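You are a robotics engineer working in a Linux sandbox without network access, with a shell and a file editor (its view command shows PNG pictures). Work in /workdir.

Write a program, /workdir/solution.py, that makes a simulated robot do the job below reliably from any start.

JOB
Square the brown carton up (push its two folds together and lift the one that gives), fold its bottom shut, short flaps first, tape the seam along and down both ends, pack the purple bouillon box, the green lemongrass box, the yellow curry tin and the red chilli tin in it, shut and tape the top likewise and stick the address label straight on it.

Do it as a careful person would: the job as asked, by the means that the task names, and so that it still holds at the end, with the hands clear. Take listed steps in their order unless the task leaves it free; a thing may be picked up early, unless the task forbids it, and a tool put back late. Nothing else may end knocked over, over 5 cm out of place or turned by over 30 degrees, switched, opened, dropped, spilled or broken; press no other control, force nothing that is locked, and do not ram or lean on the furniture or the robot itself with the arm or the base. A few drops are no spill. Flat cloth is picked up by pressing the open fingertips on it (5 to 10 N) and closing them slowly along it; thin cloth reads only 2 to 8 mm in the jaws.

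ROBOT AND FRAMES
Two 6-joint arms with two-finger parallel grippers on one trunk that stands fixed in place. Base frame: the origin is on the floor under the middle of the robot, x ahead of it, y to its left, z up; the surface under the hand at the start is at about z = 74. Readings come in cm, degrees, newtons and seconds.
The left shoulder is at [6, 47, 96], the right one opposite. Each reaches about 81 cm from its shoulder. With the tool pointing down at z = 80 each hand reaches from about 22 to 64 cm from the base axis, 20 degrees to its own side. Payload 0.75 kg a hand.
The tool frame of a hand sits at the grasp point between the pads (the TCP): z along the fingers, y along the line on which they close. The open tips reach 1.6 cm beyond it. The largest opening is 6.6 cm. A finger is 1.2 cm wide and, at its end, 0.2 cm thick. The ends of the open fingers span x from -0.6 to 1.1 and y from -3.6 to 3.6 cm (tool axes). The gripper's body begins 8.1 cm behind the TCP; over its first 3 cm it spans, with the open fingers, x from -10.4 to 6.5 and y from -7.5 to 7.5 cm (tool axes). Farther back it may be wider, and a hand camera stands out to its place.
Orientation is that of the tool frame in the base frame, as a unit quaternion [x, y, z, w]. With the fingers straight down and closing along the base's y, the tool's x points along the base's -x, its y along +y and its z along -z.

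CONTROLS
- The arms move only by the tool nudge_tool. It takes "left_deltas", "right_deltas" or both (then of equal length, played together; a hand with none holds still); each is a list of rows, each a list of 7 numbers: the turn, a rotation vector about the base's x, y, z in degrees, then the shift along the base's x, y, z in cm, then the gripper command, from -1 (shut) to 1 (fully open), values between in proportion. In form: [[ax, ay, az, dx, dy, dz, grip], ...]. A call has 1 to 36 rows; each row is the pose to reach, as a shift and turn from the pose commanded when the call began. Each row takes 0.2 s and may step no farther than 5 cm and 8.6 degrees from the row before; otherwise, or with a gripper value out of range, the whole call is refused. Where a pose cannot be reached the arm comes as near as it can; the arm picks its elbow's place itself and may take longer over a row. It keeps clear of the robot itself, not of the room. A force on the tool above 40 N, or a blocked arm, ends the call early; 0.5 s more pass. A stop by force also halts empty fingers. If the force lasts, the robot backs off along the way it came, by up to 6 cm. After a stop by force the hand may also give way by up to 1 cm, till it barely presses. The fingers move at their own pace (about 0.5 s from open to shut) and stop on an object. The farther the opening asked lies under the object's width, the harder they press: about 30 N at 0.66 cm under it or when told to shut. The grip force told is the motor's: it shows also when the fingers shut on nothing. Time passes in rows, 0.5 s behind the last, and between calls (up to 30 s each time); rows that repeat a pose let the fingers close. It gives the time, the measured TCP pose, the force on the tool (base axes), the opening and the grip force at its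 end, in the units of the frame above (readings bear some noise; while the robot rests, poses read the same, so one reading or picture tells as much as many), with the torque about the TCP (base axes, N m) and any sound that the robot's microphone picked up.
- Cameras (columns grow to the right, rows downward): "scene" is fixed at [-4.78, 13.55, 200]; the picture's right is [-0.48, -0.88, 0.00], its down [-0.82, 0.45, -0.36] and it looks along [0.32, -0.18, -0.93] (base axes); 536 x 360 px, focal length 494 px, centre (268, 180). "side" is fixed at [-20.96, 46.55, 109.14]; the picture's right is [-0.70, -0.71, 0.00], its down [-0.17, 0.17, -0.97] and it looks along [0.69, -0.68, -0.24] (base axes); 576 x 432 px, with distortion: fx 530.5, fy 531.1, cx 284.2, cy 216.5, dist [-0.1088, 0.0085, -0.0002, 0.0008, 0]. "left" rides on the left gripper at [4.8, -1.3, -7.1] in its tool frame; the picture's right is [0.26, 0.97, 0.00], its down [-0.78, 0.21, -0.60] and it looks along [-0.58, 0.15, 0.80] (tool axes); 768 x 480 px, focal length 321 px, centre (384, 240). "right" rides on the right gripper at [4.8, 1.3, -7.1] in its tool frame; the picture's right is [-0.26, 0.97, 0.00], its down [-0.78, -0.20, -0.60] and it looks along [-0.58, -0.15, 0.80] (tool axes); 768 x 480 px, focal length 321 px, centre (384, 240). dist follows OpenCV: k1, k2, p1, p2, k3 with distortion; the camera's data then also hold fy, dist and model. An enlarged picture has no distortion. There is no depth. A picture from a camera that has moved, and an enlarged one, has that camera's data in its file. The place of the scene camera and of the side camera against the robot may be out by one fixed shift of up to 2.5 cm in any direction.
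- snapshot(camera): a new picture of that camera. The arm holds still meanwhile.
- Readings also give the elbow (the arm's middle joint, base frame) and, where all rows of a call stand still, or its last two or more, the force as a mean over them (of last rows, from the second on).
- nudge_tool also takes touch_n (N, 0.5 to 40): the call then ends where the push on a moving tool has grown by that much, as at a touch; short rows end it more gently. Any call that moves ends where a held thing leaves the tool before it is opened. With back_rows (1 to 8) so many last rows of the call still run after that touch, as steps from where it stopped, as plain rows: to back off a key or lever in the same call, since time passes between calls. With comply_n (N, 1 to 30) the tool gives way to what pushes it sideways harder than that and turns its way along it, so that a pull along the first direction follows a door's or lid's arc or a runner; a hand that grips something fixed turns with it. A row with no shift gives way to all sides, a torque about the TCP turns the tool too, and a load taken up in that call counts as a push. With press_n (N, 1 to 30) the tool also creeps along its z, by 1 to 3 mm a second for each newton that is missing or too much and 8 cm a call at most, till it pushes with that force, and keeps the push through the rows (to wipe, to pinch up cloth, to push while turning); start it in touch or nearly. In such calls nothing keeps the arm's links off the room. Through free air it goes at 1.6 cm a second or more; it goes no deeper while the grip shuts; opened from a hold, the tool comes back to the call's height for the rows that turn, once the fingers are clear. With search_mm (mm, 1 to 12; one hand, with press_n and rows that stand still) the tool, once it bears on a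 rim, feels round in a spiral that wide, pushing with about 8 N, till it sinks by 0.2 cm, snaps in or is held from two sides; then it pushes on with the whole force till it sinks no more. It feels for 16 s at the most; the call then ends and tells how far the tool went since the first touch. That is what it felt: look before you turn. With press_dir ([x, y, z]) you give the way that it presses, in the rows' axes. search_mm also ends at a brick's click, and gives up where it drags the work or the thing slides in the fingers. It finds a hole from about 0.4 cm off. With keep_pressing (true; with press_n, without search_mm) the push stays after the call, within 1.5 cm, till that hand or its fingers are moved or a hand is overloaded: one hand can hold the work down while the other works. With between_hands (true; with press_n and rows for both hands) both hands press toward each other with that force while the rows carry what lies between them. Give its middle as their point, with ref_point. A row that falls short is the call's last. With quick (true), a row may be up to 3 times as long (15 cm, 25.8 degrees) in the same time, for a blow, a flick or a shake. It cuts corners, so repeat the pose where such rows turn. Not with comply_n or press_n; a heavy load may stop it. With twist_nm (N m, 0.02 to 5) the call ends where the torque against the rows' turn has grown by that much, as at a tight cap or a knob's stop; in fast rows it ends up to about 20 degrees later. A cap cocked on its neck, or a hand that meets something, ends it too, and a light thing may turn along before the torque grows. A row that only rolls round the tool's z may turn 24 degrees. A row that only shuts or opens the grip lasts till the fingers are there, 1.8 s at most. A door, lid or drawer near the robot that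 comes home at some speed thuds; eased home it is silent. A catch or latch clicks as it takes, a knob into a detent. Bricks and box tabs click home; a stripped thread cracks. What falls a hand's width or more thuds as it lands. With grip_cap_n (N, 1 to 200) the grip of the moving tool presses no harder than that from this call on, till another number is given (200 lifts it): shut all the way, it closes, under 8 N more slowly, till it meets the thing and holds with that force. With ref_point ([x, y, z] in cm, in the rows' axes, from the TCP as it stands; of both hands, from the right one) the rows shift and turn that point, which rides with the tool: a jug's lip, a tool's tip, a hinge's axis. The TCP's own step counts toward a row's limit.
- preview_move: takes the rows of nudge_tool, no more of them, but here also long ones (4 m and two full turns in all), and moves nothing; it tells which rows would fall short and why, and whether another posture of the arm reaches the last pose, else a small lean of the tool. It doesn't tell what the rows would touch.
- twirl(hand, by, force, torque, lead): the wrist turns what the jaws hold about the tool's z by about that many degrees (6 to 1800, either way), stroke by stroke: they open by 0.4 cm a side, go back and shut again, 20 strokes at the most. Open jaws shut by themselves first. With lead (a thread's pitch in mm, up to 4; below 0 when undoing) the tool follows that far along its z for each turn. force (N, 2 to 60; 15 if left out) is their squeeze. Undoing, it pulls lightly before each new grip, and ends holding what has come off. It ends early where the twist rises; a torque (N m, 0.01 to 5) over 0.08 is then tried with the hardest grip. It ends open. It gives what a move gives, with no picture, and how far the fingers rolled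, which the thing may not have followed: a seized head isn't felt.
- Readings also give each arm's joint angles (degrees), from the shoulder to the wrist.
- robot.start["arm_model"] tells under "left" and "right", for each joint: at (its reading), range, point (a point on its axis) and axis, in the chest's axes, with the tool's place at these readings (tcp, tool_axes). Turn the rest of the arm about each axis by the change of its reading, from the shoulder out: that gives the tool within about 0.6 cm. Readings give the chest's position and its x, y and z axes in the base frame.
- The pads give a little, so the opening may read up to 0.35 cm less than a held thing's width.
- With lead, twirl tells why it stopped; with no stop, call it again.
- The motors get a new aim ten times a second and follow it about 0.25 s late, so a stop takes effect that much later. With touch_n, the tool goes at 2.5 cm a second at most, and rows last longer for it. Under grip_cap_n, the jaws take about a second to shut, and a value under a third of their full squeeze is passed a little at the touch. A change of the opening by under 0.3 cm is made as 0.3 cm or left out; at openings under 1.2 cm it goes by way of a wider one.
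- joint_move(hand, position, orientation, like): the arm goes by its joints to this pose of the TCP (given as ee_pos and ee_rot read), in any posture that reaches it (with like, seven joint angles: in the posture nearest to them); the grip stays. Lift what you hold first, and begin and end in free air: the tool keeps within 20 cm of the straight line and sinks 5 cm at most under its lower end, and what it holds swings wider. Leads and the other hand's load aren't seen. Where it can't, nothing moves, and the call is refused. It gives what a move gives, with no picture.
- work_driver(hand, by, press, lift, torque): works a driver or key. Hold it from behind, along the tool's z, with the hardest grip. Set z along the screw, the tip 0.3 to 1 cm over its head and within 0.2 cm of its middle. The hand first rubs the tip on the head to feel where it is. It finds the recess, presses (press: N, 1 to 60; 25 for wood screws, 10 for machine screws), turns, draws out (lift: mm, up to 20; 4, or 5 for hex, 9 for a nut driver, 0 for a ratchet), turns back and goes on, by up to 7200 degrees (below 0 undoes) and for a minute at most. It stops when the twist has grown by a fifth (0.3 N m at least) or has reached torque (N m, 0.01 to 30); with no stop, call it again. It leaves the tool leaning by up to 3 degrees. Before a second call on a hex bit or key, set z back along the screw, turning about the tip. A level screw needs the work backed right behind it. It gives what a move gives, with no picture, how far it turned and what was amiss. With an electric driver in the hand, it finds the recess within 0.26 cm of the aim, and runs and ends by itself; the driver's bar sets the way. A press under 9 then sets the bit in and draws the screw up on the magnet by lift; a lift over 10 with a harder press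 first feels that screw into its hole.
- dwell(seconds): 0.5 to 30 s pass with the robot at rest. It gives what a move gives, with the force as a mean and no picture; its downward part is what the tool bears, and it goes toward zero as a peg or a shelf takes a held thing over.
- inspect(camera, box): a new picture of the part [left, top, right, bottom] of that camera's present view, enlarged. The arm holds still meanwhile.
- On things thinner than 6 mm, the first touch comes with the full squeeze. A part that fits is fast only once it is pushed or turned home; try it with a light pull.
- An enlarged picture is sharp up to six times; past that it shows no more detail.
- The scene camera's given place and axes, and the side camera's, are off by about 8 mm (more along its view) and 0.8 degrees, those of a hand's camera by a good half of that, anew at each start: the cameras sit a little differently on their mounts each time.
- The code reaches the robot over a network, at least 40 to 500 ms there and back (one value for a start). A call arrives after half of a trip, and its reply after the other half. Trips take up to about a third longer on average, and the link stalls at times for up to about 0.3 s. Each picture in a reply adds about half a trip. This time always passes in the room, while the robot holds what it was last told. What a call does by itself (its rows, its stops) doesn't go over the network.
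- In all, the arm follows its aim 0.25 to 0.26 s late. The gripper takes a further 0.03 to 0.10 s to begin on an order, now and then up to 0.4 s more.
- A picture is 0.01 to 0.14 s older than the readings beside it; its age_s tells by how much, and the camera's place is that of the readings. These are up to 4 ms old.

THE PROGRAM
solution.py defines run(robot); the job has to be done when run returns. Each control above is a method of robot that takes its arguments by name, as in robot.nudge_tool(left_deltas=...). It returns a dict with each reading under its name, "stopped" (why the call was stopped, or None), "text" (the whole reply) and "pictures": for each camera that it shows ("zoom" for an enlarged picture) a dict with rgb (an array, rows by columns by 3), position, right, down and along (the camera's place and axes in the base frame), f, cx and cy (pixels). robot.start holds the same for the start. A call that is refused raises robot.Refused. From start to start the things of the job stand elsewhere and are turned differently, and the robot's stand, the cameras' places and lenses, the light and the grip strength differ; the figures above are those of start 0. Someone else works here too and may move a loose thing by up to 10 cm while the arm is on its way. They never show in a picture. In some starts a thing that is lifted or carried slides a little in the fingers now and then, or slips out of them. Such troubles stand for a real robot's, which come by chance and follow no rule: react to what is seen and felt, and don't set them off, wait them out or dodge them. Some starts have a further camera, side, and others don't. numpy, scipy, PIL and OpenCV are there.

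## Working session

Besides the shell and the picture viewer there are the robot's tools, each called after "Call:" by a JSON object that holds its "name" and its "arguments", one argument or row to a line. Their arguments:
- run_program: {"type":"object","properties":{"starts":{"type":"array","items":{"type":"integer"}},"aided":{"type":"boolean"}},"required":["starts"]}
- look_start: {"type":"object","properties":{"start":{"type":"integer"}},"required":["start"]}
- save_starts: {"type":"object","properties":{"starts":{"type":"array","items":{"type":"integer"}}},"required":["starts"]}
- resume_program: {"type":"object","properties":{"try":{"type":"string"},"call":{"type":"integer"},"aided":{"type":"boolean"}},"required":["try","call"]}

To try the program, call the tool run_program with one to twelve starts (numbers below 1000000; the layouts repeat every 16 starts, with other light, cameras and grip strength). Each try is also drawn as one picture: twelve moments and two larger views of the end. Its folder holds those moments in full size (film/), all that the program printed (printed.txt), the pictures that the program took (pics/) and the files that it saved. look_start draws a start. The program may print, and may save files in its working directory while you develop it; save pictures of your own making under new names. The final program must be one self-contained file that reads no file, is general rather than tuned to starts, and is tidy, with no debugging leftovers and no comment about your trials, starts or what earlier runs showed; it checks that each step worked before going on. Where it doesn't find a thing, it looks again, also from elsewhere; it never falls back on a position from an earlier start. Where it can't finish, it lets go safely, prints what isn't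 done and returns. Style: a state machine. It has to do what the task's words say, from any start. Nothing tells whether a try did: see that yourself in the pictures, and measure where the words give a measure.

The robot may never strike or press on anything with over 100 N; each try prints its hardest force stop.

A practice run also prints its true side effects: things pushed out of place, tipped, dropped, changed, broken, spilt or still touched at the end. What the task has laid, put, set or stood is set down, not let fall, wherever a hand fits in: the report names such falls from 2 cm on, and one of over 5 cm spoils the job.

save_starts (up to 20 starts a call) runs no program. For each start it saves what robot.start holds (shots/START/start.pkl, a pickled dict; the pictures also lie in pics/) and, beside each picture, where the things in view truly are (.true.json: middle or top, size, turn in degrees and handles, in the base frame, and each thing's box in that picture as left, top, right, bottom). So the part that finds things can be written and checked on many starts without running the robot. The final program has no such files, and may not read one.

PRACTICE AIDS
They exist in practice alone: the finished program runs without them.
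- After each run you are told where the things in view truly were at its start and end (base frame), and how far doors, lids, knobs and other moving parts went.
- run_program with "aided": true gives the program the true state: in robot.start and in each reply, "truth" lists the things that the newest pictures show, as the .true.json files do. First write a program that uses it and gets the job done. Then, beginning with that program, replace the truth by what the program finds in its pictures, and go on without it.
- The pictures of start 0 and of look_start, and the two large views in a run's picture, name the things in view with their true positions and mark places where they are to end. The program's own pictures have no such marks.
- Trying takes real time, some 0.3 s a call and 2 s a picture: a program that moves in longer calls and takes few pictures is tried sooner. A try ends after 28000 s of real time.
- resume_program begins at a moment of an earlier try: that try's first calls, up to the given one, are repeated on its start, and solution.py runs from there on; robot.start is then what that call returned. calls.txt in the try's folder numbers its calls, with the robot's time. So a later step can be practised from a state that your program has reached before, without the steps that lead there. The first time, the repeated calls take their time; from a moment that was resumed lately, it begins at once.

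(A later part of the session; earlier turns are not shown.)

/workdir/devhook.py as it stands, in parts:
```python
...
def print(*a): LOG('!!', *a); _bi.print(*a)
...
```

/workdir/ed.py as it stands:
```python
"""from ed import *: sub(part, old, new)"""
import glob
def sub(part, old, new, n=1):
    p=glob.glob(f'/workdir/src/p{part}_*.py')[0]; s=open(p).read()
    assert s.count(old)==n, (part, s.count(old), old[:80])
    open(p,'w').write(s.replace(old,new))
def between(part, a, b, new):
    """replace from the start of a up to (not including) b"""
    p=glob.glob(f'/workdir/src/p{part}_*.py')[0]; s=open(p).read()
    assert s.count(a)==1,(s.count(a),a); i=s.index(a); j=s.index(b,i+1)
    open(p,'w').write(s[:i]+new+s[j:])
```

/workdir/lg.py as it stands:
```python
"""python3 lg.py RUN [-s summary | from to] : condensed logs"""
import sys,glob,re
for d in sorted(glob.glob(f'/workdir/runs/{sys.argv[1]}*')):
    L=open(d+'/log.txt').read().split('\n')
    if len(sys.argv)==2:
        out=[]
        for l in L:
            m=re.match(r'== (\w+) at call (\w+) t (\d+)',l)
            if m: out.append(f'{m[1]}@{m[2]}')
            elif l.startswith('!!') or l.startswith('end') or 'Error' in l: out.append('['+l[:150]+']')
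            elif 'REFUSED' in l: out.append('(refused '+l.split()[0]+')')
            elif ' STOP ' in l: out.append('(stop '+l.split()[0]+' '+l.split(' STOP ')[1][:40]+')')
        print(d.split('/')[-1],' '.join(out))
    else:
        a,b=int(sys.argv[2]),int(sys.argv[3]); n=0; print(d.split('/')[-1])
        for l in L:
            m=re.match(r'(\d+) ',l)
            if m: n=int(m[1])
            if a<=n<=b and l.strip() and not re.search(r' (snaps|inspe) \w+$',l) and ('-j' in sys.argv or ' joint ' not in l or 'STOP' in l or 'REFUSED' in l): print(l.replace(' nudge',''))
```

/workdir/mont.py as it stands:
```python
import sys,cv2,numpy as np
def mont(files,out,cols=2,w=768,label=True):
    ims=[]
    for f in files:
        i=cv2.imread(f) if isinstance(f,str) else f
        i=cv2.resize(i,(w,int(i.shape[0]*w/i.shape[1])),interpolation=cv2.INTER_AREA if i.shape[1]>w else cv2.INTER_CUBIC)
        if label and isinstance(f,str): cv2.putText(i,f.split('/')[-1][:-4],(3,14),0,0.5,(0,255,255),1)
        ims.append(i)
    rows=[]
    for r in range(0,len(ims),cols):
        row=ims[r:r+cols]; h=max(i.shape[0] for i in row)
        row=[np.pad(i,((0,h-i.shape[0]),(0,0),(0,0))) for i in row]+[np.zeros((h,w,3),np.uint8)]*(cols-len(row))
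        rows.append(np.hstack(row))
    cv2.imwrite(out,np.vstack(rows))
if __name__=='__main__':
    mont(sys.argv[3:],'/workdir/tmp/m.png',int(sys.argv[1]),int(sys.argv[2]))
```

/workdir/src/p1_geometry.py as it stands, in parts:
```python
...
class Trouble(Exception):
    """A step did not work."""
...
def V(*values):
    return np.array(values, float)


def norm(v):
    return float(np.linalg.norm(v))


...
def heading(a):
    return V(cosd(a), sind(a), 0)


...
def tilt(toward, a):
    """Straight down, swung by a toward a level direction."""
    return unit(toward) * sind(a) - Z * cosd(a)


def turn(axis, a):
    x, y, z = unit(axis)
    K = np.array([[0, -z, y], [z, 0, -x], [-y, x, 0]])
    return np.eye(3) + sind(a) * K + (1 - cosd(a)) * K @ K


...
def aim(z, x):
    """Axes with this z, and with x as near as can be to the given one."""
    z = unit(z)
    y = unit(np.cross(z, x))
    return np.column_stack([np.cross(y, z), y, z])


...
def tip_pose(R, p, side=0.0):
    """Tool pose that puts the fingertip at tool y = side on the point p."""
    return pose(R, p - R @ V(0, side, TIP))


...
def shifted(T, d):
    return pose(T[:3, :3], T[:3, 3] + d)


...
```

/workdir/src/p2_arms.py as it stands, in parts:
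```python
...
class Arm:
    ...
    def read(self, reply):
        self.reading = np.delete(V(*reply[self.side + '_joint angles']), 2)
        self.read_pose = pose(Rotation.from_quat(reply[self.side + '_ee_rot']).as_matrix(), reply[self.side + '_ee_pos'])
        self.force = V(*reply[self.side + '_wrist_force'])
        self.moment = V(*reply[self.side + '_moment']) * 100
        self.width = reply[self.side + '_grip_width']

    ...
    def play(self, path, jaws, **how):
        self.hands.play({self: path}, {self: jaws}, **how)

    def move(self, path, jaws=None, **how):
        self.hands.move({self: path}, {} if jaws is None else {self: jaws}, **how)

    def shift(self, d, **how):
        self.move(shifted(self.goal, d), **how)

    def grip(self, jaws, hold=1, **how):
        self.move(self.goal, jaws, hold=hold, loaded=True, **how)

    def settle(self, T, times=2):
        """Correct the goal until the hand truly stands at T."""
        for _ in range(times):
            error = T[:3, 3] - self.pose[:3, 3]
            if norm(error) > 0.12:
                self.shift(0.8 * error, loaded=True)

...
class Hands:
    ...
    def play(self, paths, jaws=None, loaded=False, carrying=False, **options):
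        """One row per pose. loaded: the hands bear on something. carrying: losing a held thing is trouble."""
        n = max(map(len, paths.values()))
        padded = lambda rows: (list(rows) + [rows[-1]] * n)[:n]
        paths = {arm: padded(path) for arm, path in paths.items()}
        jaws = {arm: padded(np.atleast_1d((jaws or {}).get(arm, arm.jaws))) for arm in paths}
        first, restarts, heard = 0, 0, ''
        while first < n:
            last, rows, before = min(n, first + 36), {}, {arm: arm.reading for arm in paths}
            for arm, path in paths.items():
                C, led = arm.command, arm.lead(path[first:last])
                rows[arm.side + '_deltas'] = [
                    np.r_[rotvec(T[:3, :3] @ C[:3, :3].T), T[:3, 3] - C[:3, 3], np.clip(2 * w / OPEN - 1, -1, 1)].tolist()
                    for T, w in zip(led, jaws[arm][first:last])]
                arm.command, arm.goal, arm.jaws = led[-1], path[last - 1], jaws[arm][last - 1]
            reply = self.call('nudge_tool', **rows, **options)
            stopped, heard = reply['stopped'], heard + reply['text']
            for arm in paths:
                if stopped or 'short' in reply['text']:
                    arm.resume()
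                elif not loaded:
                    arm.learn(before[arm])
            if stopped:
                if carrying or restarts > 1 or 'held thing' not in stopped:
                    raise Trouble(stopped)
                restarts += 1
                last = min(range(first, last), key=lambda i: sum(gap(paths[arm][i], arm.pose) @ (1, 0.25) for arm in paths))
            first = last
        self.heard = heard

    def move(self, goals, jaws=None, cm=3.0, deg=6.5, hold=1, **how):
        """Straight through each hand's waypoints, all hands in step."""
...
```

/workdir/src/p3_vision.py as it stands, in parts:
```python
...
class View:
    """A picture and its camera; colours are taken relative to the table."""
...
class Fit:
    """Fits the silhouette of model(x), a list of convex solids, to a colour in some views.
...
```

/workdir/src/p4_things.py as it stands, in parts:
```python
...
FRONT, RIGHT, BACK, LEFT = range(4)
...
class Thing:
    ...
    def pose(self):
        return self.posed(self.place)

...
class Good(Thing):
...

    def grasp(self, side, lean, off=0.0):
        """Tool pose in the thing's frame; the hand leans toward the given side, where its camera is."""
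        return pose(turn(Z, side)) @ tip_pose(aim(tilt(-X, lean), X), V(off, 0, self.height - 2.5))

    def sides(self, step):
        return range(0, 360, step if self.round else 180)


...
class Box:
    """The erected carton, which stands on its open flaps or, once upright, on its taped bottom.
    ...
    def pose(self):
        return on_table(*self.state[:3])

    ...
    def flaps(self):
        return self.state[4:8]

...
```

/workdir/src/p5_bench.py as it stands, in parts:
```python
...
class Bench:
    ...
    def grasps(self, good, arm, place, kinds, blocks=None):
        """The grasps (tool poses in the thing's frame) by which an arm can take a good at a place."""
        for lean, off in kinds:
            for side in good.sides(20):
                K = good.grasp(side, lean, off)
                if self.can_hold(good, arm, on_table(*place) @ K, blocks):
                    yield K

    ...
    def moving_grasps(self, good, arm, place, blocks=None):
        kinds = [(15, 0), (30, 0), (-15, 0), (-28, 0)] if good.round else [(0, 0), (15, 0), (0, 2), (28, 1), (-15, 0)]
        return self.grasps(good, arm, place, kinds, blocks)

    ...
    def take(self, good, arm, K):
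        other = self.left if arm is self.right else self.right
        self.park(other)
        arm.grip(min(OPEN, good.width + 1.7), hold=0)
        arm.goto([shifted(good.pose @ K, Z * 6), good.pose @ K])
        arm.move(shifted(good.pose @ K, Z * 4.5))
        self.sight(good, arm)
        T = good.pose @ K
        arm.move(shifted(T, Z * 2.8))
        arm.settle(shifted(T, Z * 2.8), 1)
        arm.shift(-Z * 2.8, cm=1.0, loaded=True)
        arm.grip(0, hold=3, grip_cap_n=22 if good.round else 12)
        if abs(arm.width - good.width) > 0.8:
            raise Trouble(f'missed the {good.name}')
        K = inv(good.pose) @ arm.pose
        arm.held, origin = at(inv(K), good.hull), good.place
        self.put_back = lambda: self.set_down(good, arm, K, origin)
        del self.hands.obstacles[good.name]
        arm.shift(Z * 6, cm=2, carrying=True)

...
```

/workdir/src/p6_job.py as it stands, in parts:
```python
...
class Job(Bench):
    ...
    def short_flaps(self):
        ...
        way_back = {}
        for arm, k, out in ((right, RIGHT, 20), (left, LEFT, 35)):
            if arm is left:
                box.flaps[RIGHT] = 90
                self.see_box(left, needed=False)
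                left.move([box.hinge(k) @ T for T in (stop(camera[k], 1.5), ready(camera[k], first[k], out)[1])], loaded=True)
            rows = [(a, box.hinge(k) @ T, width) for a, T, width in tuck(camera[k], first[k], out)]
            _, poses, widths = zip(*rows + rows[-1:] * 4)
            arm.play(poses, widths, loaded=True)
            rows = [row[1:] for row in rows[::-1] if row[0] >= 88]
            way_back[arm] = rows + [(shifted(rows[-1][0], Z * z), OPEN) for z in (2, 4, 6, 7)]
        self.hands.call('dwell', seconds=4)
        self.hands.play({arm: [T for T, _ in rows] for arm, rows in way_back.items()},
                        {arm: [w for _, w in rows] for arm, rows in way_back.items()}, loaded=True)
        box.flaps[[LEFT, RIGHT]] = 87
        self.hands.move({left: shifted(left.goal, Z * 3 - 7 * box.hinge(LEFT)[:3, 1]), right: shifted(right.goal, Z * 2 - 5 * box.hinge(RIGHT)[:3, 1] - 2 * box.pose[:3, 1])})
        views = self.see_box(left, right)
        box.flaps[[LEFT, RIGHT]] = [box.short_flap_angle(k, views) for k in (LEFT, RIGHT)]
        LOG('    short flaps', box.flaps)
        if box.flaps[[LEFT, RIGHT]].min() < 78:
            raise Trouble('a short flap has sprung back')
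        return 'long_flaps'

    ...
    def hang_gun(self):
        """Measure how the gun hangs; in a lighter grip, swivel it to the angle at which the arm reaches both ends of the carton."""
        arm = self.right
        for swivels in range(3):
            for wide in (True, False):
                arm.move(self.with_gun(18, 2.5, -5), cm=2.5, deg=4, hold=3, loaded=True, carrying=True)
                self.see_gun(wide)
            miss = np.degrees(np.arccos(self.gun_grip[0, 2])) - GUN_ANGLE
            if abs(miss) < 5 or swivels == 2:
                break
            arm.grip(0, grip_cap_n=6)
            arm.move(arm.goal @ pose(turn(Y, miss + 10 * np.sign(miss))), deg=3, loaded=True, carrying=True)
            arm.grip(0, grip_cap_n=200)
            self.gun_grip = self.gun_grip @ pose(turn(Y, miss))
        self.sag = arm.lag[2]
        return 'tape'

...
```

```bash
cd /workdir && cat tl.sh; ./tl.sh 099_start34 | cut -c1-200; python3 mont.py 3 560 runs/099_start34/f*_cov.jpg
```

```text
#!/bin/bash
# compact log of a run with probes
python3 lg.py $1 ${2:-0} ${3:-9999} | sed 's/truth front.*mid/mid/; s/roll:[0-9]*<//; s/] [a-z0-9 ]* gun\[/] gun[/' | awk '/^      mid/{printf " %s", $0; next}{printf "\n%s", $0}' | tr -s ' ' | cut -c1-${4:-215}; echo

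099_start34
resumed /workdir/runs/093_start34/job_321.7_tape.pkl [ 0. -0. 0.]
== hang_gun at call 215 t 0 cpu 0
216 323s hang_gun:1642 R4 tip[58.7 -28.9 112.4] lag[-0.1 0 1.3] a2 F[12 -0 -2] w2.17
 fit 218_001 tape share 0.43 n 87 x[-0.1 -0.2 -0. -0.8 -0.2 0.3] sd 0.13 roll [59.3 -32.2 103.1] roller [53.5 -27.9 93.5] | gun [58.7, -30.6, 107.0] 166.0 t88
219 326s hang_gun:1642 R4 tip[58.7 -28.9 112.3] lag[-0.2 0.1 1.3] a2 F[12 0 -3] w2.17
 fit 221_002 tape share 0.41 n 84 x[-0. -0.1 0.1 -0.4 0.4 -0. ] sd 0.14 roll [59.3 -32.2 103. ] roller [53.5 -27.9 93.4] | gun [58.6, -30.5, 106.9] 167.0 t88
222 327s hang_gun:1647 R2 tip[58.7 -28.9 112.3] lag[-0.1 0.1 1.4] a2 F[12 0 -2] w2.18
223 330s hang_gun:1648 R8 tip[58.4 -29.1 112.4] lag[-0.1 0 0.8] a1 F[-12 -2 -10] w2.20
224 331s hang_gun:1649 R2 tip[58.4 -29.1 112.4] lag[-0.1 -0 0.8] a1 F[-7 -0 -7] w2.17
225 333s hang_gun:1642 R6 tip[58.5 -29.1 112 ] lag[-0.1 0.2 1.4] a2 F[13 1 0] w2.17
 fit 227_003 tape share 0.43 n 89 x[0.2 -0. 0.2 -0.3 -6. -0.2] sd 0.14 roll [59.9 -31.5 102.6] roller [54.8 -26.4 92.9] | gun [58.8, -30.3, 106.5] 90.0 t95
228 335s hang_gun:1642 R5 tip[58.4 -29.1 112.8] lag[-0.1 0.1 0.9] a1 F[-8 -2 -8] w2.17
 fit 230_004 tape share 0.44 n 90 x[0.1 0.1 -0.2 0.3 -0.4 0.1] sd 0.14 roll [59.2 -32.3 103.6] roller [53.7 -27.9 93.8] | gun [58.4, -30.7, 107.4] 156.0 t89
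231 337s hang_gun:1647 R2 tip[58.5 -29.1 112.8] lag[-0.2 0.1 0.9] a1 F[-4 -2 -5] w2.18
232 339s hang_gun:1648 R7 tip[58.5 -28.8 112.5] lag[-0.1 0 1.5] a2 F[13 1 -2] w2.18
233 340s hang_gun:1649 R2 tip[58.6 -28.9 112.7] lag[-0.1 0.1 1.3] a2 F[10 2 -2] w2.17
234 342s hang_gun:1642 R6 tip[58.6 -28.9 112.8] lag[-0.1 0.1 0.9] a1 F[-9 -1 -9] w2.17
 fit 236_005 tape share 0.45 n 92 x[-0.1 -0. 0.1 -0.7 -6.5 -0.4] sd 0.14 roll [60.1 -31.1 103.4] roller [55.2 -25.9 93.8] | gun [59.0, -30.0, 107.3] 86.0 t95
237 344s hang_gun:1642 R5 tip[58.5 -29.2 112.8] lag[-0.1 0.1 0.8] a1 F[-10 -1 -10] w2.17
 fit 239_006 tape share 0.45 n 93 x[0.1 0.1 -0. 0.2 0. 0.1] sd 0.14 roll [59.2 -32.3 103.5] roller [53.7 -28. 93.8] | gun [58.5, -30.7, 107.4] 159.0 t89
== tape at call 237 t 344 cpu 1
240 348s tape:1687 R8 tip[56.8 -27.7 105.4] lag[-0 0.1 1.2] a2 F[13 3 -2] w2.17 M[-15 3 11] mid[ 40.4 -15.8 86.6] gun[20.4 0.3 7.8]
242 350s tape:1688 R5 tip[56 -27.3 105.9] lag[-0.9 1.8 1.2] a3 F[15 -1 -2] w2.18 M[-6 -97 -10] | heard: rip mid[ 40.4 -15.7 86.6] gun[19.6 0.2 8.2]
244 356s tape:1689 R28 tip[49.7 -21.7 113.9] lag[0 0 1] a2 F[10 4 2] w2.18 M[-9 22 9] | heard: rip, rip mid[ 40.4 -15.7 86.6] gun[12.8 0.3 16.8]
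 fit 247_007 card share 0.73 n 297 x[40.4 -16.1 -39.8 87.5 92.1 84.6 95. 90.3 1.2 0.9 3.1 0.2] sd 0.04 mid[40.4 -15.7 86.6] b90 f90 l92 r96 sq87
248 363s tape:1692 R22 tip[43 -16.3 112.9] lag[-0.1 0.5 -1.2] a2 F[6 1 10] w2.17 M[-32 -10 6] | heard: rip, rip, rip mid[ 40.5 -15.6 86.6] gun[ 4.3 0.2 15.8]
250 366s tape:1697 L13 tip[37.2 -5.3 99.6] lag[-0.1 0.1 0.1] a0 F[5 -9 0] w6.59 mid[ 40.5 -15.6 86.6] gun[ 4.3 0.2 15.8]
254 373s tape:1700 L12 tip[41.5 -8 89 ] lag[0.1 0.8 -2.8] a3 F[-3 6 19] w6.60 | heard: rip mid[ 40.4 -16.1 86.6] gun[ 4.1 0.1 15.8]
 fit 257_008 card share 0.81 n 256 x[40.4 -16.5 -39.4 87.5 90.7 80.1 94. 90.3 -0.1 0.9 -2.3 -0.2] sd 0.04 mid[40.3 -16.1 86.6] b90 f90 l92 r96 sq87
258 380s tape:1702 R27 tip[33.2 -8.5 113.7] lag[0.2 0 0.9] a1 F[-3 -6 -9] w2.17 M[16 25 3] | heard: rip, rip, rip mid[ 40.3 -16.1 86.6] gun[-8.4 -0.1 16.7]
260 384s tape:1703 R14 tip[19.2 2.9 103.9] lag[0.2 0.2 0.9] a1 F[0 1 -1] w2.17 M[-9 35 -20] mid[ 40.3 -16.1 86.6] gun[-23.5 -0.4 10.8]
262 387s tape:1704 R9 tip[19.3 3.1 103.5] lag[0.1 -0 0.8] a1 F[2 -10 -5] w2.18 M[15 38 15] | heard: rip mid[ 40.6 -16.2 86.6] gun[-23.7 -0.2 10.2]
264 388s tape:1705 R3 tip[19.2 3 102 ] lag[0.1 0.1 0.9] a1 F[-1 1 -1] w2.18 M[-4 32 -16] mid[ 40.6 -16.2 86.6] gun[-23.5 -0.4 8.7]
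266 391s tape:1706 R10 tip[20.2 2.3 100.1] lag[1.5 -0.4 0.5] a3 F[-6 4 0] w2.18 M[-16 70 -41] | heard: rip, rip mid[ 40.8 -16.1 86.6] gun[-22.4 -0.3 6.8]
268 395s tape:1708 R12 tip[23.9 -0.6 103.5] lag[1 -0.3 0.9] a3 F[-3 11 -4] w2.20 M[11 52 -19] mid[ 40.9 -16.1 86.6] gun[-18.4 -0.2 8.5]
270 397s tape:1708 R6 tip[25.6 -2 104.9] lag[1.1 -0.4 0.8] a3 F[-2 10 -4] w2.20 M[16 61 -8] | heard: snap mid[ 40.9 -16.1 86.6] gun[-16.6 -0.1 9.2]
272 400s tape:1712 R9 tip[21 1.5 110.1] lag[0.3 0 1 ] a2 F[1 -10 -8] w2.20 M[3 45 10] mid[ 40.8 -16.1 86.6] gun[-21.9 -0.4 15.2]
274 402s tape:1713 L6 tip[45.1 -3.2 96 ] lag[-0.3 0 0.4] a0 F[4 -3 -4] w6.59 mid[ 40.8 -15.8 86.6] gun[-22. -0.4 15.2]
== return_gun at call 274 t 402 cpu 2
278 414s lay_gun:1726<return_gun:1737 R36 tip[44.6 -49.4 114.7] lag[-0.1 -0 0.5] a1 F[13 -0 3] w2.16
279 416s lay_gun:1726<return_gun:1737 R9 tip[43.8 -50.8 98 ] lag[0.3 -0.2 0.4] a1 F[1 -0 -0] w2.16
280 421s lay_gun:1727<return_gun:1737 R21 tip[39.9 -50.2 75.5] lag[0.1 -0.1 0.1] a0 F[-7 2 2] w2.17
281 423s lay_gun:1729<return_gun:1737 R2 tip[40 -50.4 75.5] lag[0.1 0.1 0.1] a0 F[-3 -0 2] w6.60
282 425s lay_gun:1730<return_gun:1737 R5 tip[40.2 -50.3 86.7] lag[-0.1 0 -0.1] a1 F[0 -0 -5] w6.60
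 fit 285_009 red share 0.90 n 120 x[46. -49.3 -11. ] sd 0.05 | tin [46.4, 19.6, 75.8] -160.0 t0
== check_tape at call 283 t 428 cpu 3
 fit 286_010 card share 0.91 n 242 x[40.8 -16.3 -38.8 87.5 88.3 79.8 94.3 90.3 0.1 0.9 -2.8 0. ] sd 0.04
 truth front[35.8 -21.6 86.6] yaw -38.0 tilt 90 
 coverage 1.0
288 430s check_tape:1748 L1 tip[33.6 69.8 105.4] lag[0.1 -0 -0.3] a0 F[-0 -2 -3] w6.59 R1 tip[32.4 -69.8 104.6] lag[0.1 0 0 ] a0 F[2 -2 -1] w6.60 M[-1 -16 2]
 coverage 1.0
 coverage 1.0
== turn_over at call 296 t 443 cpu 3
stopped
end t 443 cpu 3
```

View /workdir/tmp/m.png

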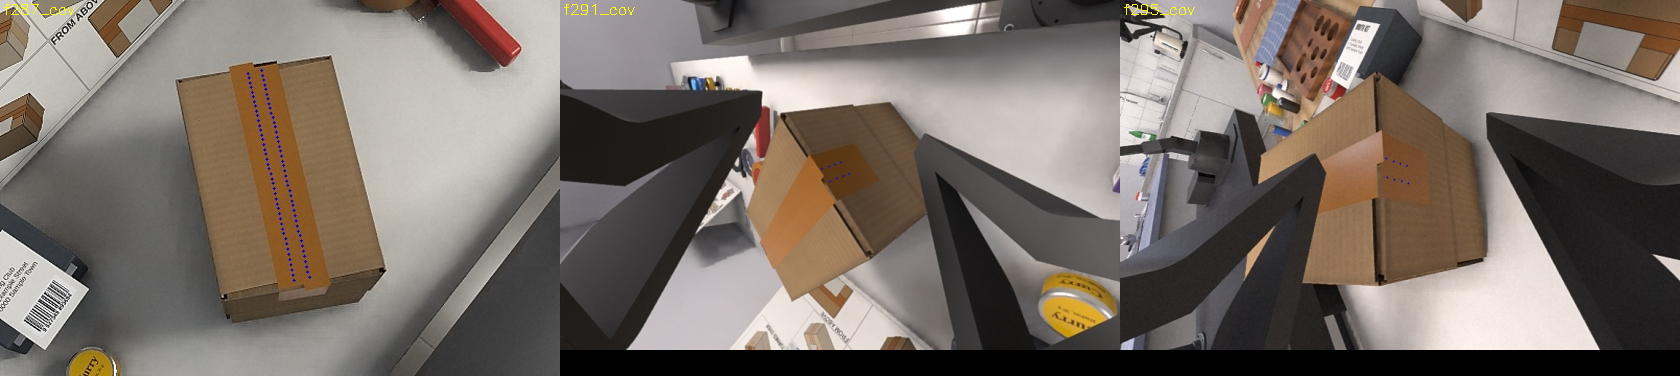

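```bash
cd /workdir
python3 - <<'EOF'
from ed import *
sub(6,"if abs(miss) < 5 or swivels == 2:","if abs(miss) < 6.5 or swivels == 2:")
sub(6,"miss + 10 * np.sign(miss))","miss + 10 * np.sign(miss) - 3)")
# take
between(5,"        arm.move(shifted(T, Z * 2.8))","        arm.grip(0, hold=3",'''        arm.move(shifted(T, Z * 4))
        arm.settle(shifted(T, Z * 4))
        arm.shift(-Z * 2.4, cm=1.0, loaded=True)
        if arm.pose[2, 3] - T[2, 3] > 2.25:
            raise Trouble(f'a finger has landed on the {good.name}')
        arm.shift(-Z * 1.6, cm=1.0, loaded=True)
''')
sub(4,'''    def grasp(self, side, lean, off=0.0):
        """Tool pose in the thing's frame; the hand leans toward the given side, where its camera is."""
        return pose(turn(Z, side)) @ tip_pose(aim(tilt(-X, lean), X), V(off, 0, self.height - 2.5))
''','''    def grasp(self, side, lean, off=0.0, roll=0.0):
        """Tool pose in the thing's frame; the hand leans toward the given side, where its camera is, and rolls across it."""
        return pose(turn(Z, side)) @ tip_pose(turn(X, roll) @ aim(tilt(-X, lean), X), V(off, roll / 70, self.height - 2.5 + abs(roll) / 25))
''')
sub(5,'''        for lean, off in kinds:
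            for side in good.sides(20):
                K = good.grasp(side, lean, off)
''','''        for kind in kinds:
            for side in good.sides(20):
                K = good.grasp(side, *kind)
''')
sub(5,"[(0, 0), (15, 0), (0, 2), (28, 1), (-15, 0)]","[(0, 0), (15, 0), (0, 2), (28, 1), (-15, 0), (0, 0, 14), (0, 0, -14)]")
# restarts
sub(2,'''                if carrying or restarts > 1 or 'held thing' not in stopped:
                    raise Trouble(stopped)
                restarts += 1
''','''                if carrying or 'held thing' not in stopped:
                    raise Trouble(stopped)
                restarts += 1
                if restarts > 2:
                    break
''')
sub(6,'''            arm.play(poses, widths, loaded=True)
''','''            arm.play(poses, widths, loaded=True)
            for _ in range(2):
                if arm.pose[2, 3] - poses[-1][2, 3] > 0.8:
                    arm.grip(widths[-1] + 1.4)
                    arm.move(poses[-1], cm=0.6, loaded=True)
                    arm.grip(widths[-1], hold=3)
''')
EOF
sed -n '/def long_flaps/,/check_shut/p' src/p6_job.py | tail -22; grep -n "long_flaps:15[89]\|long_flaps:160" runs/093_start*/log.txt | grep "L15" | cut -c1-200; cat dry.py | head -70
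```

```text
        self.hands.move({}, {left: 5, right: OPEN}, hold=0)
        a, b = min(box.flaps[FRONT], 45), min(box.flaps[BACK], 45)
        right.goto([front(a, 4), front(a), front(45), front(90)])
        left.goto([pinch(b) @ pose(p=-6.5 * Z), pinch(b), pinch(60), back(*push[-1])])
        self.see_box(left, right)
        a, b = min(box.flaps[FRONT], 45), min(box.flaps[BACK], 45)
        self.hands.move({left: pinch(b), right: front(a, 1.5)}, cm=1.5)
        left.grip(0)
        if left.width < 0.06:
            raise Trouble('missed the back flap')
        left.move(pinch(min(b, 2)), loaded=True)
        right.move([front(x) for x in np.r_[np.arange(a, 88, 15), 90, 96]], cm=0.8, loaded=True)
        if norm(right.lag) > 2.5:
            raise Trouble('the front flap is stuck')
        box.flaps[[FRONT, BACK]] = 90, 0
        self.see_box(left, needed=False)
        self.hands.move({left: [pinch(x) for x in (15, 30, 45, 60)], right: front(96)}, deg=6, loaded=True)
        box.flaps[BACK] = 30
        push += push[-1:] * 3
        left.play([back(*row) for row in push], [width for *_, width in push], loaded=True)
        box.flaps[:] = 90
        self.check_shut()
runs/093_start32/log.txt:364:262 326s long_flaps:1588 nudge L15 tip[37.1 -12.5 92.5] lag[-0.3 0.7 -3.7] a4 F[-1 1 13] w4.54
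runs/093_start32/log.txt:889:661 874s long_flaps:1588 nudge L15 tip[36.3 -12.1 85.1] lag[-0.4 1.2 -3.6] a4 F[0 -3 19] w4.48
runs/093_start34/log.txt:274:197 293s long_flaps:1588 nudge L15 tip[36.7 -13.2 92.4] lag[-0.3 0.8 -3.6] a4 F[3 -7 14] w4.49
runs/093_start35/log.txt:335:240 417s long_flaps:1588 nudge L15 tip[37.6 -12.5 92.3] lag[-0.2 1 -3.5] a4 F[2 -6 18] w4.52
runs/093_start36/log.txt:289:206 387s long_flaps:1588 nudge L15 tip[36.7 -13.4 92.2] lag[-0.3 0.8 -3.4] a4 F[2 -7 14] w4.51
runs/093_start36/log.txt:783:577 1104s long_flaps:1588 nudge L15 tip[37.9 -12.3 84.8] lag[-0.5 1.2 -3.4] a4 F[-0 -0 20] w4.46
runs/093_start38/log.txt:268:193 266s long_flaps:1588 nudge L15 tip[38.3 -12.7 92.4] lag[-0.4 0.7 -3.7] a4 F[1 -6 15] w4.47
runs/093_start38/log.txt:796:588 811s long_flaps:1588 nudge L15 tip[35 -12.1 85 ] lag[1.6 2.3 -3.6] a5 F[-4 -2 20] w4.38
runs/093_start39/log.txt:536:377 521s long_flaps:1588 nudge L15 tip[37.9 -12.1 92.3] lag[-0.5 1.1 -3.5] a4 F[2 -6 18] w4.51
runs/093_start39/log.txt:1181:863 1292s long_flaps:1588 nudge L15 tip[37.3 -11.5 84.8] lag[-0.5 1.2 -3.4] a4 F[-1 -4 19] w4.44
"""kinematic dry run with stubbed vision: python3 dry.py [-v] layouts..."""
import sys, inspect as _i; sys.path.insert(0,'/workdir')
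import lib; from lib import *
LAY=pickle.load(open('/workdir/tmp/lay.pkl','rb'))
FLAT={9:(48,-12,-102),10:(33,-17,-61),14:(46,-15,-107)}; GUN={12:(44,-52,-5),13:(42,-56,5),8:(49.6,-33.4,8),1:(44,-50,-12)}
class Refused(Exception): pass
def where():
    return [f.function+':'+str(f.lineno) for f in _i.stack(0) if 'p5_' in f.filename or 'p6_' in f.filename][:1]
class Mock:
    Refused=Refused
    def __init__(s,n):
        s.start=pickle.load(open(f'/workdir/shots/{n}/start.pkl','rb')); s.r={k:v for k,v in s.start.items() if k!='pictures'}; s.n=s.t=s.pics=0; s.notes={}
        s.cmd={h:pose(Rotation.from_quat(s.r[h+'_ee_rot']).as_matrix(),s.r[h+'_ee_pos']) for h in ('left','right')}
        s.q={h:np.delete(np.array(s.r[h+'_joint angles'],float),2) for h in s.cmd}
    def note(s,what,val):
        k=(where()[0],what); s.notes[k]=min(s.notes.get(k,99),val)
    def put(s,h,T,g=None):
        s.cmd[h]=T; s.r[h+'_ee_pos']=T[:3,3].tolist(); s.r[h+'_ee_rot']=Rotation.from_matrix(T[:3,:3]).as_quat().tolist(); s.r[h+'_joint angles']=np.insert(s.q[h],2,0).tolist()
        if g is not None:
            w=3.3*(g+1)
            if w<0.05:
                F={f.function:f for f in _i.stack(0)}; G=[f.frame.f_locals['good'] for n,f in F.items() if n in('take','set_down','pack')]
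                w=G[0].width if G else 2.2 if h=='right' and {'fetch_gun','tape','lay_gun'}&set(F) else 0.2
            s.r[h+'_grip_width']=w
    def reply(s): s.n+=1; return dict(s.r,stopped=None,text='snap')
    def nudge_tool(s,**k):
        H=s.job.hands; C=dict(s.cmd); n=len(k.get('left_deltas') or k['right_deltas']); s.t+=0.2*n+0.9
        for i in range(n):
            for a in H.arms:
                h=a.side; rows=k.get(h+'_deltas')
                if not rows: continue
                r=rows[i]; T=pose(spin(V(*r[:3]))@C[h][:3,:3],C[h][:3,3]+r[3:6]); g=gap(T,s.cmd[h]); assert g[0]<=5 and g[1]<=8.6,g
                q=a.track([T],s.q[h])[0]; m=a.margin(q); s.q[h]=q; s.put(h,T,r[6])
                if m<3: s.note(h+' margin q%d'%np.argmin(np.r_[np.minimum(q-LIMITS[:,0],LIMITS[:,1]-q),abs(q[4])-6]),m)
                P,R=a.body(q,s.r[h+'_grip_width'])
                if h=='right' and s.job.put_back==s.job.lay_gun and where()[0].startswith('tape'): P,R=np.vstack([P,at(T@inv(s.job.gun_grip),GUN_TAPE).reshape(-1,3)]),np.r_[R,np.zeros(72)]
                for name,b in list(H.obstacles.items())+[('keepout',FURNITURE[1:])]:
                    d=(distance(b,P)-R).min()
                    if name not in('carton','unseen') and d<0.3 and not(name=='tape gun' and 'gun' in where()[0]) and not(name=='address label' and 'stick' in where()[0]) and not where()[0].startswith(('take','release','set_down')): s.note(h+' near '+name,d)
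            (P,R),(Q,S)=(a.body(s.q[a.side],s.r[a.side+'_grip_width']) for a in H.arms); d=(np.linalg.norm(P[:,None]-Q,axis=2)-R[:,None]-S).min()
            if d<2: s.note('hands apart',d)
        if 'pack' in where()[0] and s.job.box:
            d=distance(s.job.box.shell(),H.right.body(s.q['right'],s.r['right_grip_width'])[0][:-len(H.right.held)-16 or None]).min()
            if d<0.6: s.note('shell '+s.job.loose[0].name[:6],d)
        return s.reply()
    def joint_move(s,hand,position,orientation,like):
        q=np.delete(like,2); s.t+=1.5+np.abs(q-s.q[hand]).max()/45; s.q[hand]=q; s.put(hand,pose(Rotation.from_quat(orientation).as_matrix(),position)); return s.reply()
    def dwell(s,seconds): s.t+=seconds; return s.reply()
class Pic:
    def __init__(s,arm): s.arm=arm
def dry(n):
    rb=Mock(n); L=LAY[n]; J=rb.job=Job(rb); W={g.name:L[g.name] for g in J.goods}
    W['carton']=V(*FLAT[n]) if n in FLAT else L['brown carton']; W['tape gun']=V(*GUN[n]) if n in GUN else L['gun?']; W['address label']=L['address label']+(0,0,90); W['address label'][2]=(W['address label'][2]+90)%180-90
    def pic(arm=None): rb.pics+=1; return Pic(arm)
    J.eyes.hand=pic; J.eyes.scene=lambda *a: pic(); J.eyes.calibrate=lambda *a: True; J.see_gun=lambda w: None; lib.coverage=lambda *a: 1.0; Box.fit=lambda *a,**k: True
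    def seek(t,view,region=None):
        if region: return place_of(J.box.pose@pose(p=(0,3.3*t.row,0))) if view.arm else None
        return (W[t.name] if t.place is None or t is J.flat else t.place).copy()
    def fit(t,views,place,*a): t.place=V(*place); return True
    Thing.seek,Thing.fit=seek,fit; ev=[]; sp=J.scoop_place; mg=J.move_good
    def scoop(): r=sp(); J.target=r[0]; return r
    def moved(g,arm,K,p): ev.append(f'{g.name.split()[1][:4]}{arm.side[0].upper()}{g.place[:2].round().astype(int)}>{p[:2].round().astype(int)}'); mg(g,arm,K,p)
    def feel(a,d,most):
        if 'make_room' in where()[0]: ev.append(f'drag{W["carton"].round().astype(int)}>{J.target.round().astype(int)}'); W['carton']=J.target
        a.shift(d*1.0); return a.pose
    J.scoop_place,J.move_good,Arm.feel=scoop,moved,feel; Arm.learn=lambda *a: None
    for a in J.hands.arms: a.slack*=0
    t0=time.time(); state='survey'; k=0
    try:
        while state and k<60 and state!=os.environ.get("STOP"): last=state; state=getattr(J,state)(); k+=1
```

```bash
cd /workdir && sed -n 782,803p runs/093_start38/log.txt | grep -v "snaps\|inspe" | cut -c1-230; echo; sed -n 769,790p runs/093_start36/log.txt | grep -v "snaps\|inspe" | cut -c1-230; sed -n 70,100p dry.py; ls runs/093_start38 | grep "^f59\|^f58"
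```

```text
    fit 580_119 card share 0.81 n 463 x[40.1 -13.7 -49.9 92.7 -29. 93.1 -21. 89. 90. 90. 90. 89.9] sd 0.04
      truth front[45.5 -8.6 79.2] yaw -50.0 tilt 90 mid[39.9 -13.8 79.2] b-26 f-25 l92 r96 sq87
581 796s long_flaps:1575 nudge L6 tip[43.9 -3.4 89 ] lag[0.1 -0 0.2] a0 F[-5 5 2] w4.99 R6 tip[29.9 -24.7 87.2] lag[-0.1 0 -0.2] a0 F[-4 -4 -1] w6.61
582 797s long_flaps:1576 nudge L2 tip[43.9 -3.5 89.1] lag[0 0.1 0.2] a0 F[-6 5 -0] w0.23
583 798s long_flaps:1579 nudge L2 tip[43.9 -3.5 89.1] lag[0 0.1 0.2] a0 F[-5 5 1] w0.23
584 803s long_flaps:1580 nudge R23 tip[38.1 -18.3 83.3] lag[-0.8 -0.1 -0.6] a2 F[3 1 8] w6.61
    fit 586_120 card share 0.44 n 162 x[41.5 -13.1 -48.1 92.2 87.5 92.7 23.3 89. 90. 90. 90. 89.9] sd 0.04
      truth front[46.9 -7.7 79.2] yaw -48.0 tilt 90 mid[41.5 -13. 79.2] b87 f-20 l92 r95
587 807s long_flaps:1585 nudge L16 tip[40 -7 87] lag[-1.9 -1.3 0.1] a3 F[-1 14 3] w0.23 R16 tip[37.9 -18.4 83 ] lag[-0.6 -0.1 -0.4] a1 F[2 -1 9] w6.61
588 811s long_flaps:1588 nudge L15 tip[35 -12.1 85 ] lag[1.6 2.3 -3.6] a5 F[-4 -2 20] w4.38
589 812s long_flaps:1591 nudge R5 tip[35.2 -20.5 93 ] lag[-0.2 0.1 -0.3] a1 F[-1 0 -6] w6.61
590 815s park:1012<long_flaps:1593 joint R0 tip[33 -69.3 104.5] q[-39 -24 121 -1 49 0]
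    fit 592_121 card share 0.77 n 243 x[41.2 -13.2 -48.1 93.3 91.1 86.8 94.4 90. 90. 90. 90. 89.9] sd 0.04
      truth front[46.5 -7.7 79.2] yaw -47.0 tilt 90 mid[41.1 -13.2 79.2] b90 f76 l92 r96 sq87
== fetch_gun at call 590 t 815 cpu 45

    fit 569_119 card share 0.90 n 524 x[40.8 -15.1 -49.5 92.3 -28.2 81.4 -24.7 92. 90. 90. 89.9 89.8] sd 0.03
      truth front[46.8 -9.6 79.2] yaw -50.0 tilt 90 mid[41.1 -14.8 79.2] b-27 f-26 l90 r93 sq87
570 1085s long_flaps:1575 nudge L6 tip[44.7 -4.6 88.8] lag[0.2 0 0.3] a0 F[-6 6 2] w4.99 R6 tip[30.7 -25.9 87.1] lag[-0 -0.2 -0 ] a0 F[-3 -3 -2] w6.58
571 1086s long_flaps:1576 nudge L2 tip[44.8 -4.7 88.8] lag[0.1 0.1 0.3] a1 F[-4 5 0] w0.23
572 1088s long_flaps:1579 nudge L2 tip[44.8 -4.7 88.8] lag[0.1 0.1 0.3] a1 F[-4 4 0] w0.23
573 1093s long_flaps:1580 nudge R23 tip[38.6 -19.5 83.4] lag[-0.5 -0.2 -0.7] a1 F[4 1 9] w6.60
    fit 575_120 card share 0.60 n 197 x[42.2 -14.4 -48. 92.5 83.6 79.5 -0.2 92. 90. 90. 89.9 89.8] sd 0.04
      truth front[48.1 -8.8 79.2] yaw -48.0 tilt 90 mid[42.5 -14.2 79.2] b84 f-23 l90 r92
576 1100s long_flaps:1585 nudge L17 tip[40.7 -8.5 86.8] lag[-1.7 -1.2 0.3] a3 F[-3 16 3] w0.23 R17 tip[38.3 -19.8 83 ] lag[-0.2 -0 -0.4] a1 F[0 -0 7] w6.60
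577 1104s long_flaps:1588 nudge L15 tip[37.9 -12.3 84.8] lag[-0.5 1.2 -3.4] a4 F[-0 -0 20] w4.46
578 1106s long_flaps:1591 nudge R5 tip[35.8 -21.7 93.2] lag[-0 -0.1 -0.6] a1 F[-0 0 -5] w6.58
579 1108s park:1012<long_flaps:1593 joint R0 tip[32.4 -69 103.9] q[-40 -24 121 -0 51 -3]
    fit 581_121 card share 0.75 n 329 x[41.7 -14.8 -46.3 92.5 93.5 86.6 95.8 90. 90. 90. 89.9 89.8] sd 0.03
      truth front[47.4 -9. 79.2] yaw -46.0 tilt 90 mid[42.1 -14.5 79.2] b90 f90 l90 r92 sq88
== fetch_gun at call 579 t 1108 cpu 42
        while state and k<60 and state!=os.environ.get("STOP"): last=state; state=getattr(J,state)(); k+=1
    except Trouble as e: ev.append(f'TROUBLE in {last}: {e} '+str([f'{f.name}:{f.lineno}' for f in __import__('traceback').extract_tb(e.__traceback__)][1:]))
    return f'{n} cpu {time.time()-t0:.0f} calls {rb.n} sim {rb.t:.0f} pics {rb.pics} '+' '.join(ev),{k:round(float(v),1) for k,v in rb.notes.items()}
if __name__=='__main__':
    from multiprocessing import Pool
    ns=[int(a) for a in sys.argv[1:]] or range(16); allnotes={}
    for n,(line,notes) in zip(ns,Pool(min(8,os.cpu_count())).map(dry,ns,1) if len(ns)>1 else map(dry,ns)):
        print(line)
        for k,v in notes.items(): allnotes.setdefault(k,[]).append((v,n))
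    for k,v in allnotes.items(): print('  ',*k,len(v),sorted(v)[:3])
f580_119_0.jpg
f580_119_1.jpg
f580_119_2.jpg
f586_120_0.jpg
f586_120_1.jpg
f592_121_0.jpg
f592_121_1.jpg
f594_122_0.jpg
f597_123_0.jpg
```

```bash
cd /workdir && ls runs/093_start3*/box_*.pkl | wc -l; cat > tmp/bx.py <<'EOF'
from lib import *
def load(p):
    d=pickle.load(open(p,'rb')); vs=[]
    for v in d['views']:
        C=v['camera']; pic=dict(rgb=cv2.imdecode(v['png'],1),f=v['f'],cx=v['centre'][0]+.5,cy=v['centre'][1]+.5,right=C[:3,0],down=C[:3,1],along=C[:3,2],position=C[:3,3])
        vs.append(View(pic,v['white']))
    t=d['truth']; c=t.get('brown carton'); mid=None
    if c:
        mid=V(*c['centre'][:2])+7.68*heading(c['yaw']+90)[:2]*(-1 if d['upright'] else 1)
        if 'brown carton back wall' in t: mid=(V(*c['centre'])+t['brown carton back wall']['centre'])[:2]/2
    d['mid'],d['yaw'],d['vs']=mid,c and c['yaw'],vs
    return d
EOF
python3 - <<'EOF'
exec(open('tmp/bx.py').read())
import lib
for p in sorted(glob.glob('runs/093_start3*/box_*.pkl')):
    d=pickle.load(open(p,'rb'))
    if not d['ok']:
        d=load(p); b=Box((0,0,0),90,d['upright']); b.state=d['before'].copy()
        out=''
        if 'long_flaps' in d['where'] and b.flaps[BACK]==0:
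            b.flaps[BACK]=-24 if b.upright else -9
            f=Fit(d['vs'],'card',b.solids,b.state,[1,1,4,2.5]+[6]*4+[0.5 if b.upright else 5]*4,24,3.0); out=f'{f.share:.2f} {f.count} {f.x[:8].round(1)}'
        print(p[5:],d['where'],len(d['vs']),d['before'][:3].round(1),d['mid'],d['yaw'],out)
EOF
```

```text
274
093_start32/box_659.pkl see_box:1063<long_flaps:1584 2 [ 39.6 -14.7 -46.6] [ 40.75 -14.25] -44.0 0.80 262 [ 40.9 -14.2 -44.6  92.5  85.  100.5 -21.6  89. ]
093_start32/box_748.pkl see_box:1063<stick_label:1916 2 [ 40.5 -15.  -39.2] [ 40.35 -15.1 ] -39.0 
093_start35/box_165.pkl see_box:1063<square:1459 1 [ 40.  -14.5 -46. ] [ 39.92 -15.77] -46.0 
093_start35/box_167.pkl see_box:1063<short_flaps:1503 1 [ 40.1 -16.2 -44.9] [ 39.92 -15.77] -46.0 
093_start36/box_158.pkl see_box:1063<short_flaps:1506 2 [ 39.4 -15.2 -45.3] [ 39.7  -14.75] -46.0 
093_start36/box_167.pkl see_box:1063<short_flaps:1513 2 [ 39.4 -15.3 -45.5] [ 39.9  -15.05] -45.0 
093_start36/box_204.pkl see_box:1063<long_flaps:1584 2 [ 39.7 -15.7 -43.6] [ 41.  -15.2] -43.0 0.72 225 [ 40.6 -15.6 -42.6  88.3  88.6 101.2  -4.  104. ]
093_start36/box_575.pkl see_box:1063<long_flaps:1584 2 [ 40.8 -15.1 -49.5] [ 42.55 -14.15] -48.0 0.77 285 [ 42.2 -14.4 -48.1  92.4  86.3  83.4 -21.7  92. ]
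093_start38/box_295.pkl see_box:1063<open_top:1805 2 [ 39.7 -14.4 -47.1] [ 39.5 -14.5] -47.0 
093_start38/box_296.pkl see_box:1063<open_top:1805 3 [ 39.7 -14.4 -47.1] [ 39.5 -14.5] -47.0 
093_start38/box_586.pkl see_box:1063<long_flaps:1584 2 [ 40.1 -13.7 -49.9] [ 41.45 -13.05] -48.0 0.81 305 [ 41.5 -13.1 -48.4  92.6  88.5  92.  -17.1  89. ]
093_start38/box_644.pkl see_box:1063<hold_shut:1755 1 [ 41.2 -13.2 -48.1] [36.12 -1.82] -74.0 
093_start39/box_266.pkl see_box:1063<short_flaps:1506 2 [ 40.1 -15.2 -45.7] [ 39.75 -15.15] -46.0 
093_start39/box_275.pkl see_box:1063<short_flaps:1513 2 [ 40.  -15.1 -45.8] [ 39.7  -15.15] -45.0 
093_start39/box_329.pkl see_box:1063<short_flaps:1503 1 [ 40.9 -15.2 -47.4] [ 40.81 -15.46] -48.0 
093_start39/box_458.pkl see_box:1063<hold_shut:1755 1 [ 41.4 -15.  -41.5] [ 37.64 -11.39] -42.0 
```

```bash
cd /workdir && python3 - <<'EOF'
exec(open('tmp/bx.py').read())
from multiprocessing import Pool
def one(p):
    d=load(p)
    if d['mid'] is None: return None
    b=Box((0,0,0),90,d['upright']); b.state=d['before'].copy()
    if 'long_flaps:1584' in d['where']: b.flaps[BACK]=-24 if b.upright else -9
    sp=[1,1,4,2.5]+[6]*4+[0.5 if b.upright else 5]*4
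    f=Fit(d['vs'],'card',b.solids,b.state,sp,24,3.0)
    e=norm(f.x[:2]-d['mid']),abs((f.x[2]-d['yaw']+90)%180-90)
    rng=np.random.default_rng(0); bad=[]
    for k in range(3):
        s=b.state.copy(); s[:2]+=heading(rng.uniform(0,360))[:2]*rng.uniform(2.5,6); s[2]+=rng.normal(0,10)
        g=Fit(d['vs'],'card',b.solids,s,sp,24,3.0); bad.append((g.share,norm(g.x[:2]-f.x[:2]),abs(g.x[2]-f.x[2])))
    return p[9:],d['where'].split('<')[-1],len(d['vs']),f.share,f.count,e,bad
R=[r for r in map(one,sorted(glob.glob('runs/093_start3*/box_*.pkl'))) if r]
pickle.dump(R,open('tmp/R.pkl','wb'))
for r in sorted(R,key=lambda r:r[3])[:28]: print(r[0],r[1],r[2],f'{r[3]:.2f} {r[4]} err {r[5][0]:.1f} {r[5][1]:.0f}')
print('big errors'); 
for r in R:
    if r[5][0]>0.9 or r[5][1]>3: print(r[0],r[1],r[2],f'{r[3]:.2f} {r[4]} err {r[5][0]:.1f} {r[5][1]:.0f}')
B=np.array([b for r in R for b in r[6]]); w=B[(B[:,1]>1)|(B[:,2]>4)]; print(len(B),len(w),np.percentile(w[:,0],[50,75,90,95,99,100]))
EOF
```

```text
start38/box_644.pkl hold_shut:1755 1 0.04 11 err 12.3 24
start38/box_645.pkl hold_shut:1755 2 0.27 131 err 11.2 1
start39/box_458.pkl hold_shut:1755 1 0.49 152 err 4.4 0
start38/box_296.pkl open_top:1805 3 0.60 181 err 0.5 3
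start36/box_158.pkl short_flaps:1506 2 0.64 272 err 0.6 1
start36/box_167.pkl short_flaps:1513 2 0.65 323 err 0.4 0
start38/box_295.pkl open_top:1805 2 0.65 162 err 0.2 0
start39/box_329.pkl short_flaps:1503 1 0.65 325 err 0.2 0
start35/box_167.pkl short_flaps:1503 1 0.67 259 err 0.4 1
start39/box_275.pkl short_flaps:1513 2 0.68 281 err 0.3 0
start32/box_748.pkl stick_label:1916 2 0.69 221 err 0.2 0
start35/box_165.pkl square:1459 1 0.69 277 err 0.4 1
start39/box_276.pkl short_flaps:1513 3 0.69 460 err 0.3 0
start39/box_266.pkl short_flaps:1506 2 0.70 230 err 0.3 0
start39/box_284.pkl short_flaps:1525 3 0.71 449 err 0.4 0
start38/box_318.pkl open_top:1805 2 0.71 174 err 0.2 0
start39/box_330.pkl short_flaps:1503 2 0.71 519 err 0.2 0
start39/box_361.pkl long_flaps:1568 2 0.71 312 err 0.3 0
start32/box_520.pkl pack:1856 2 0.71 209 err 0.1 1
start36/box_310.pkl open_top:1805 2 0.71 175 err 0.6 1
start38/box_370.pkl pack:1856 2 0.72 240 err 0.1 0
start38/box_474.pkl pack:1856 2 0.72 264 err 0.1 0
start39/box_310.pkl short_flaps:1525 3 0.72 493 err 0.1 0
start34/box_152.pkl short_flaps:1506 2 0.72 289 err 0.4 0
start36/box_204.pkl long_flaps:1584 2 0.72 225 err 0.6 0
start39/box_945.pkl stick_label:1916 2 0.72 275 err 0.4 0
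start34/box_195.pkl long_flaps:1584 2 0.72 231 err 0.4 0
start35/box_166.pkl square:1459 2 0.73 425 err 0.4 1
big errors
start38/box_644.pkl hold_shut:1755 1 0.04 11 err 12.3 24
start38/box_645.pkl hold_shut:1755 2 0.27 131 err 11.2 1
start39/box_458.pkl hold_shut:1755 1 0.49 152 err 4.4 0
822 398 [0.22 0.29 0.38 0.47 0.65 0.74]
```

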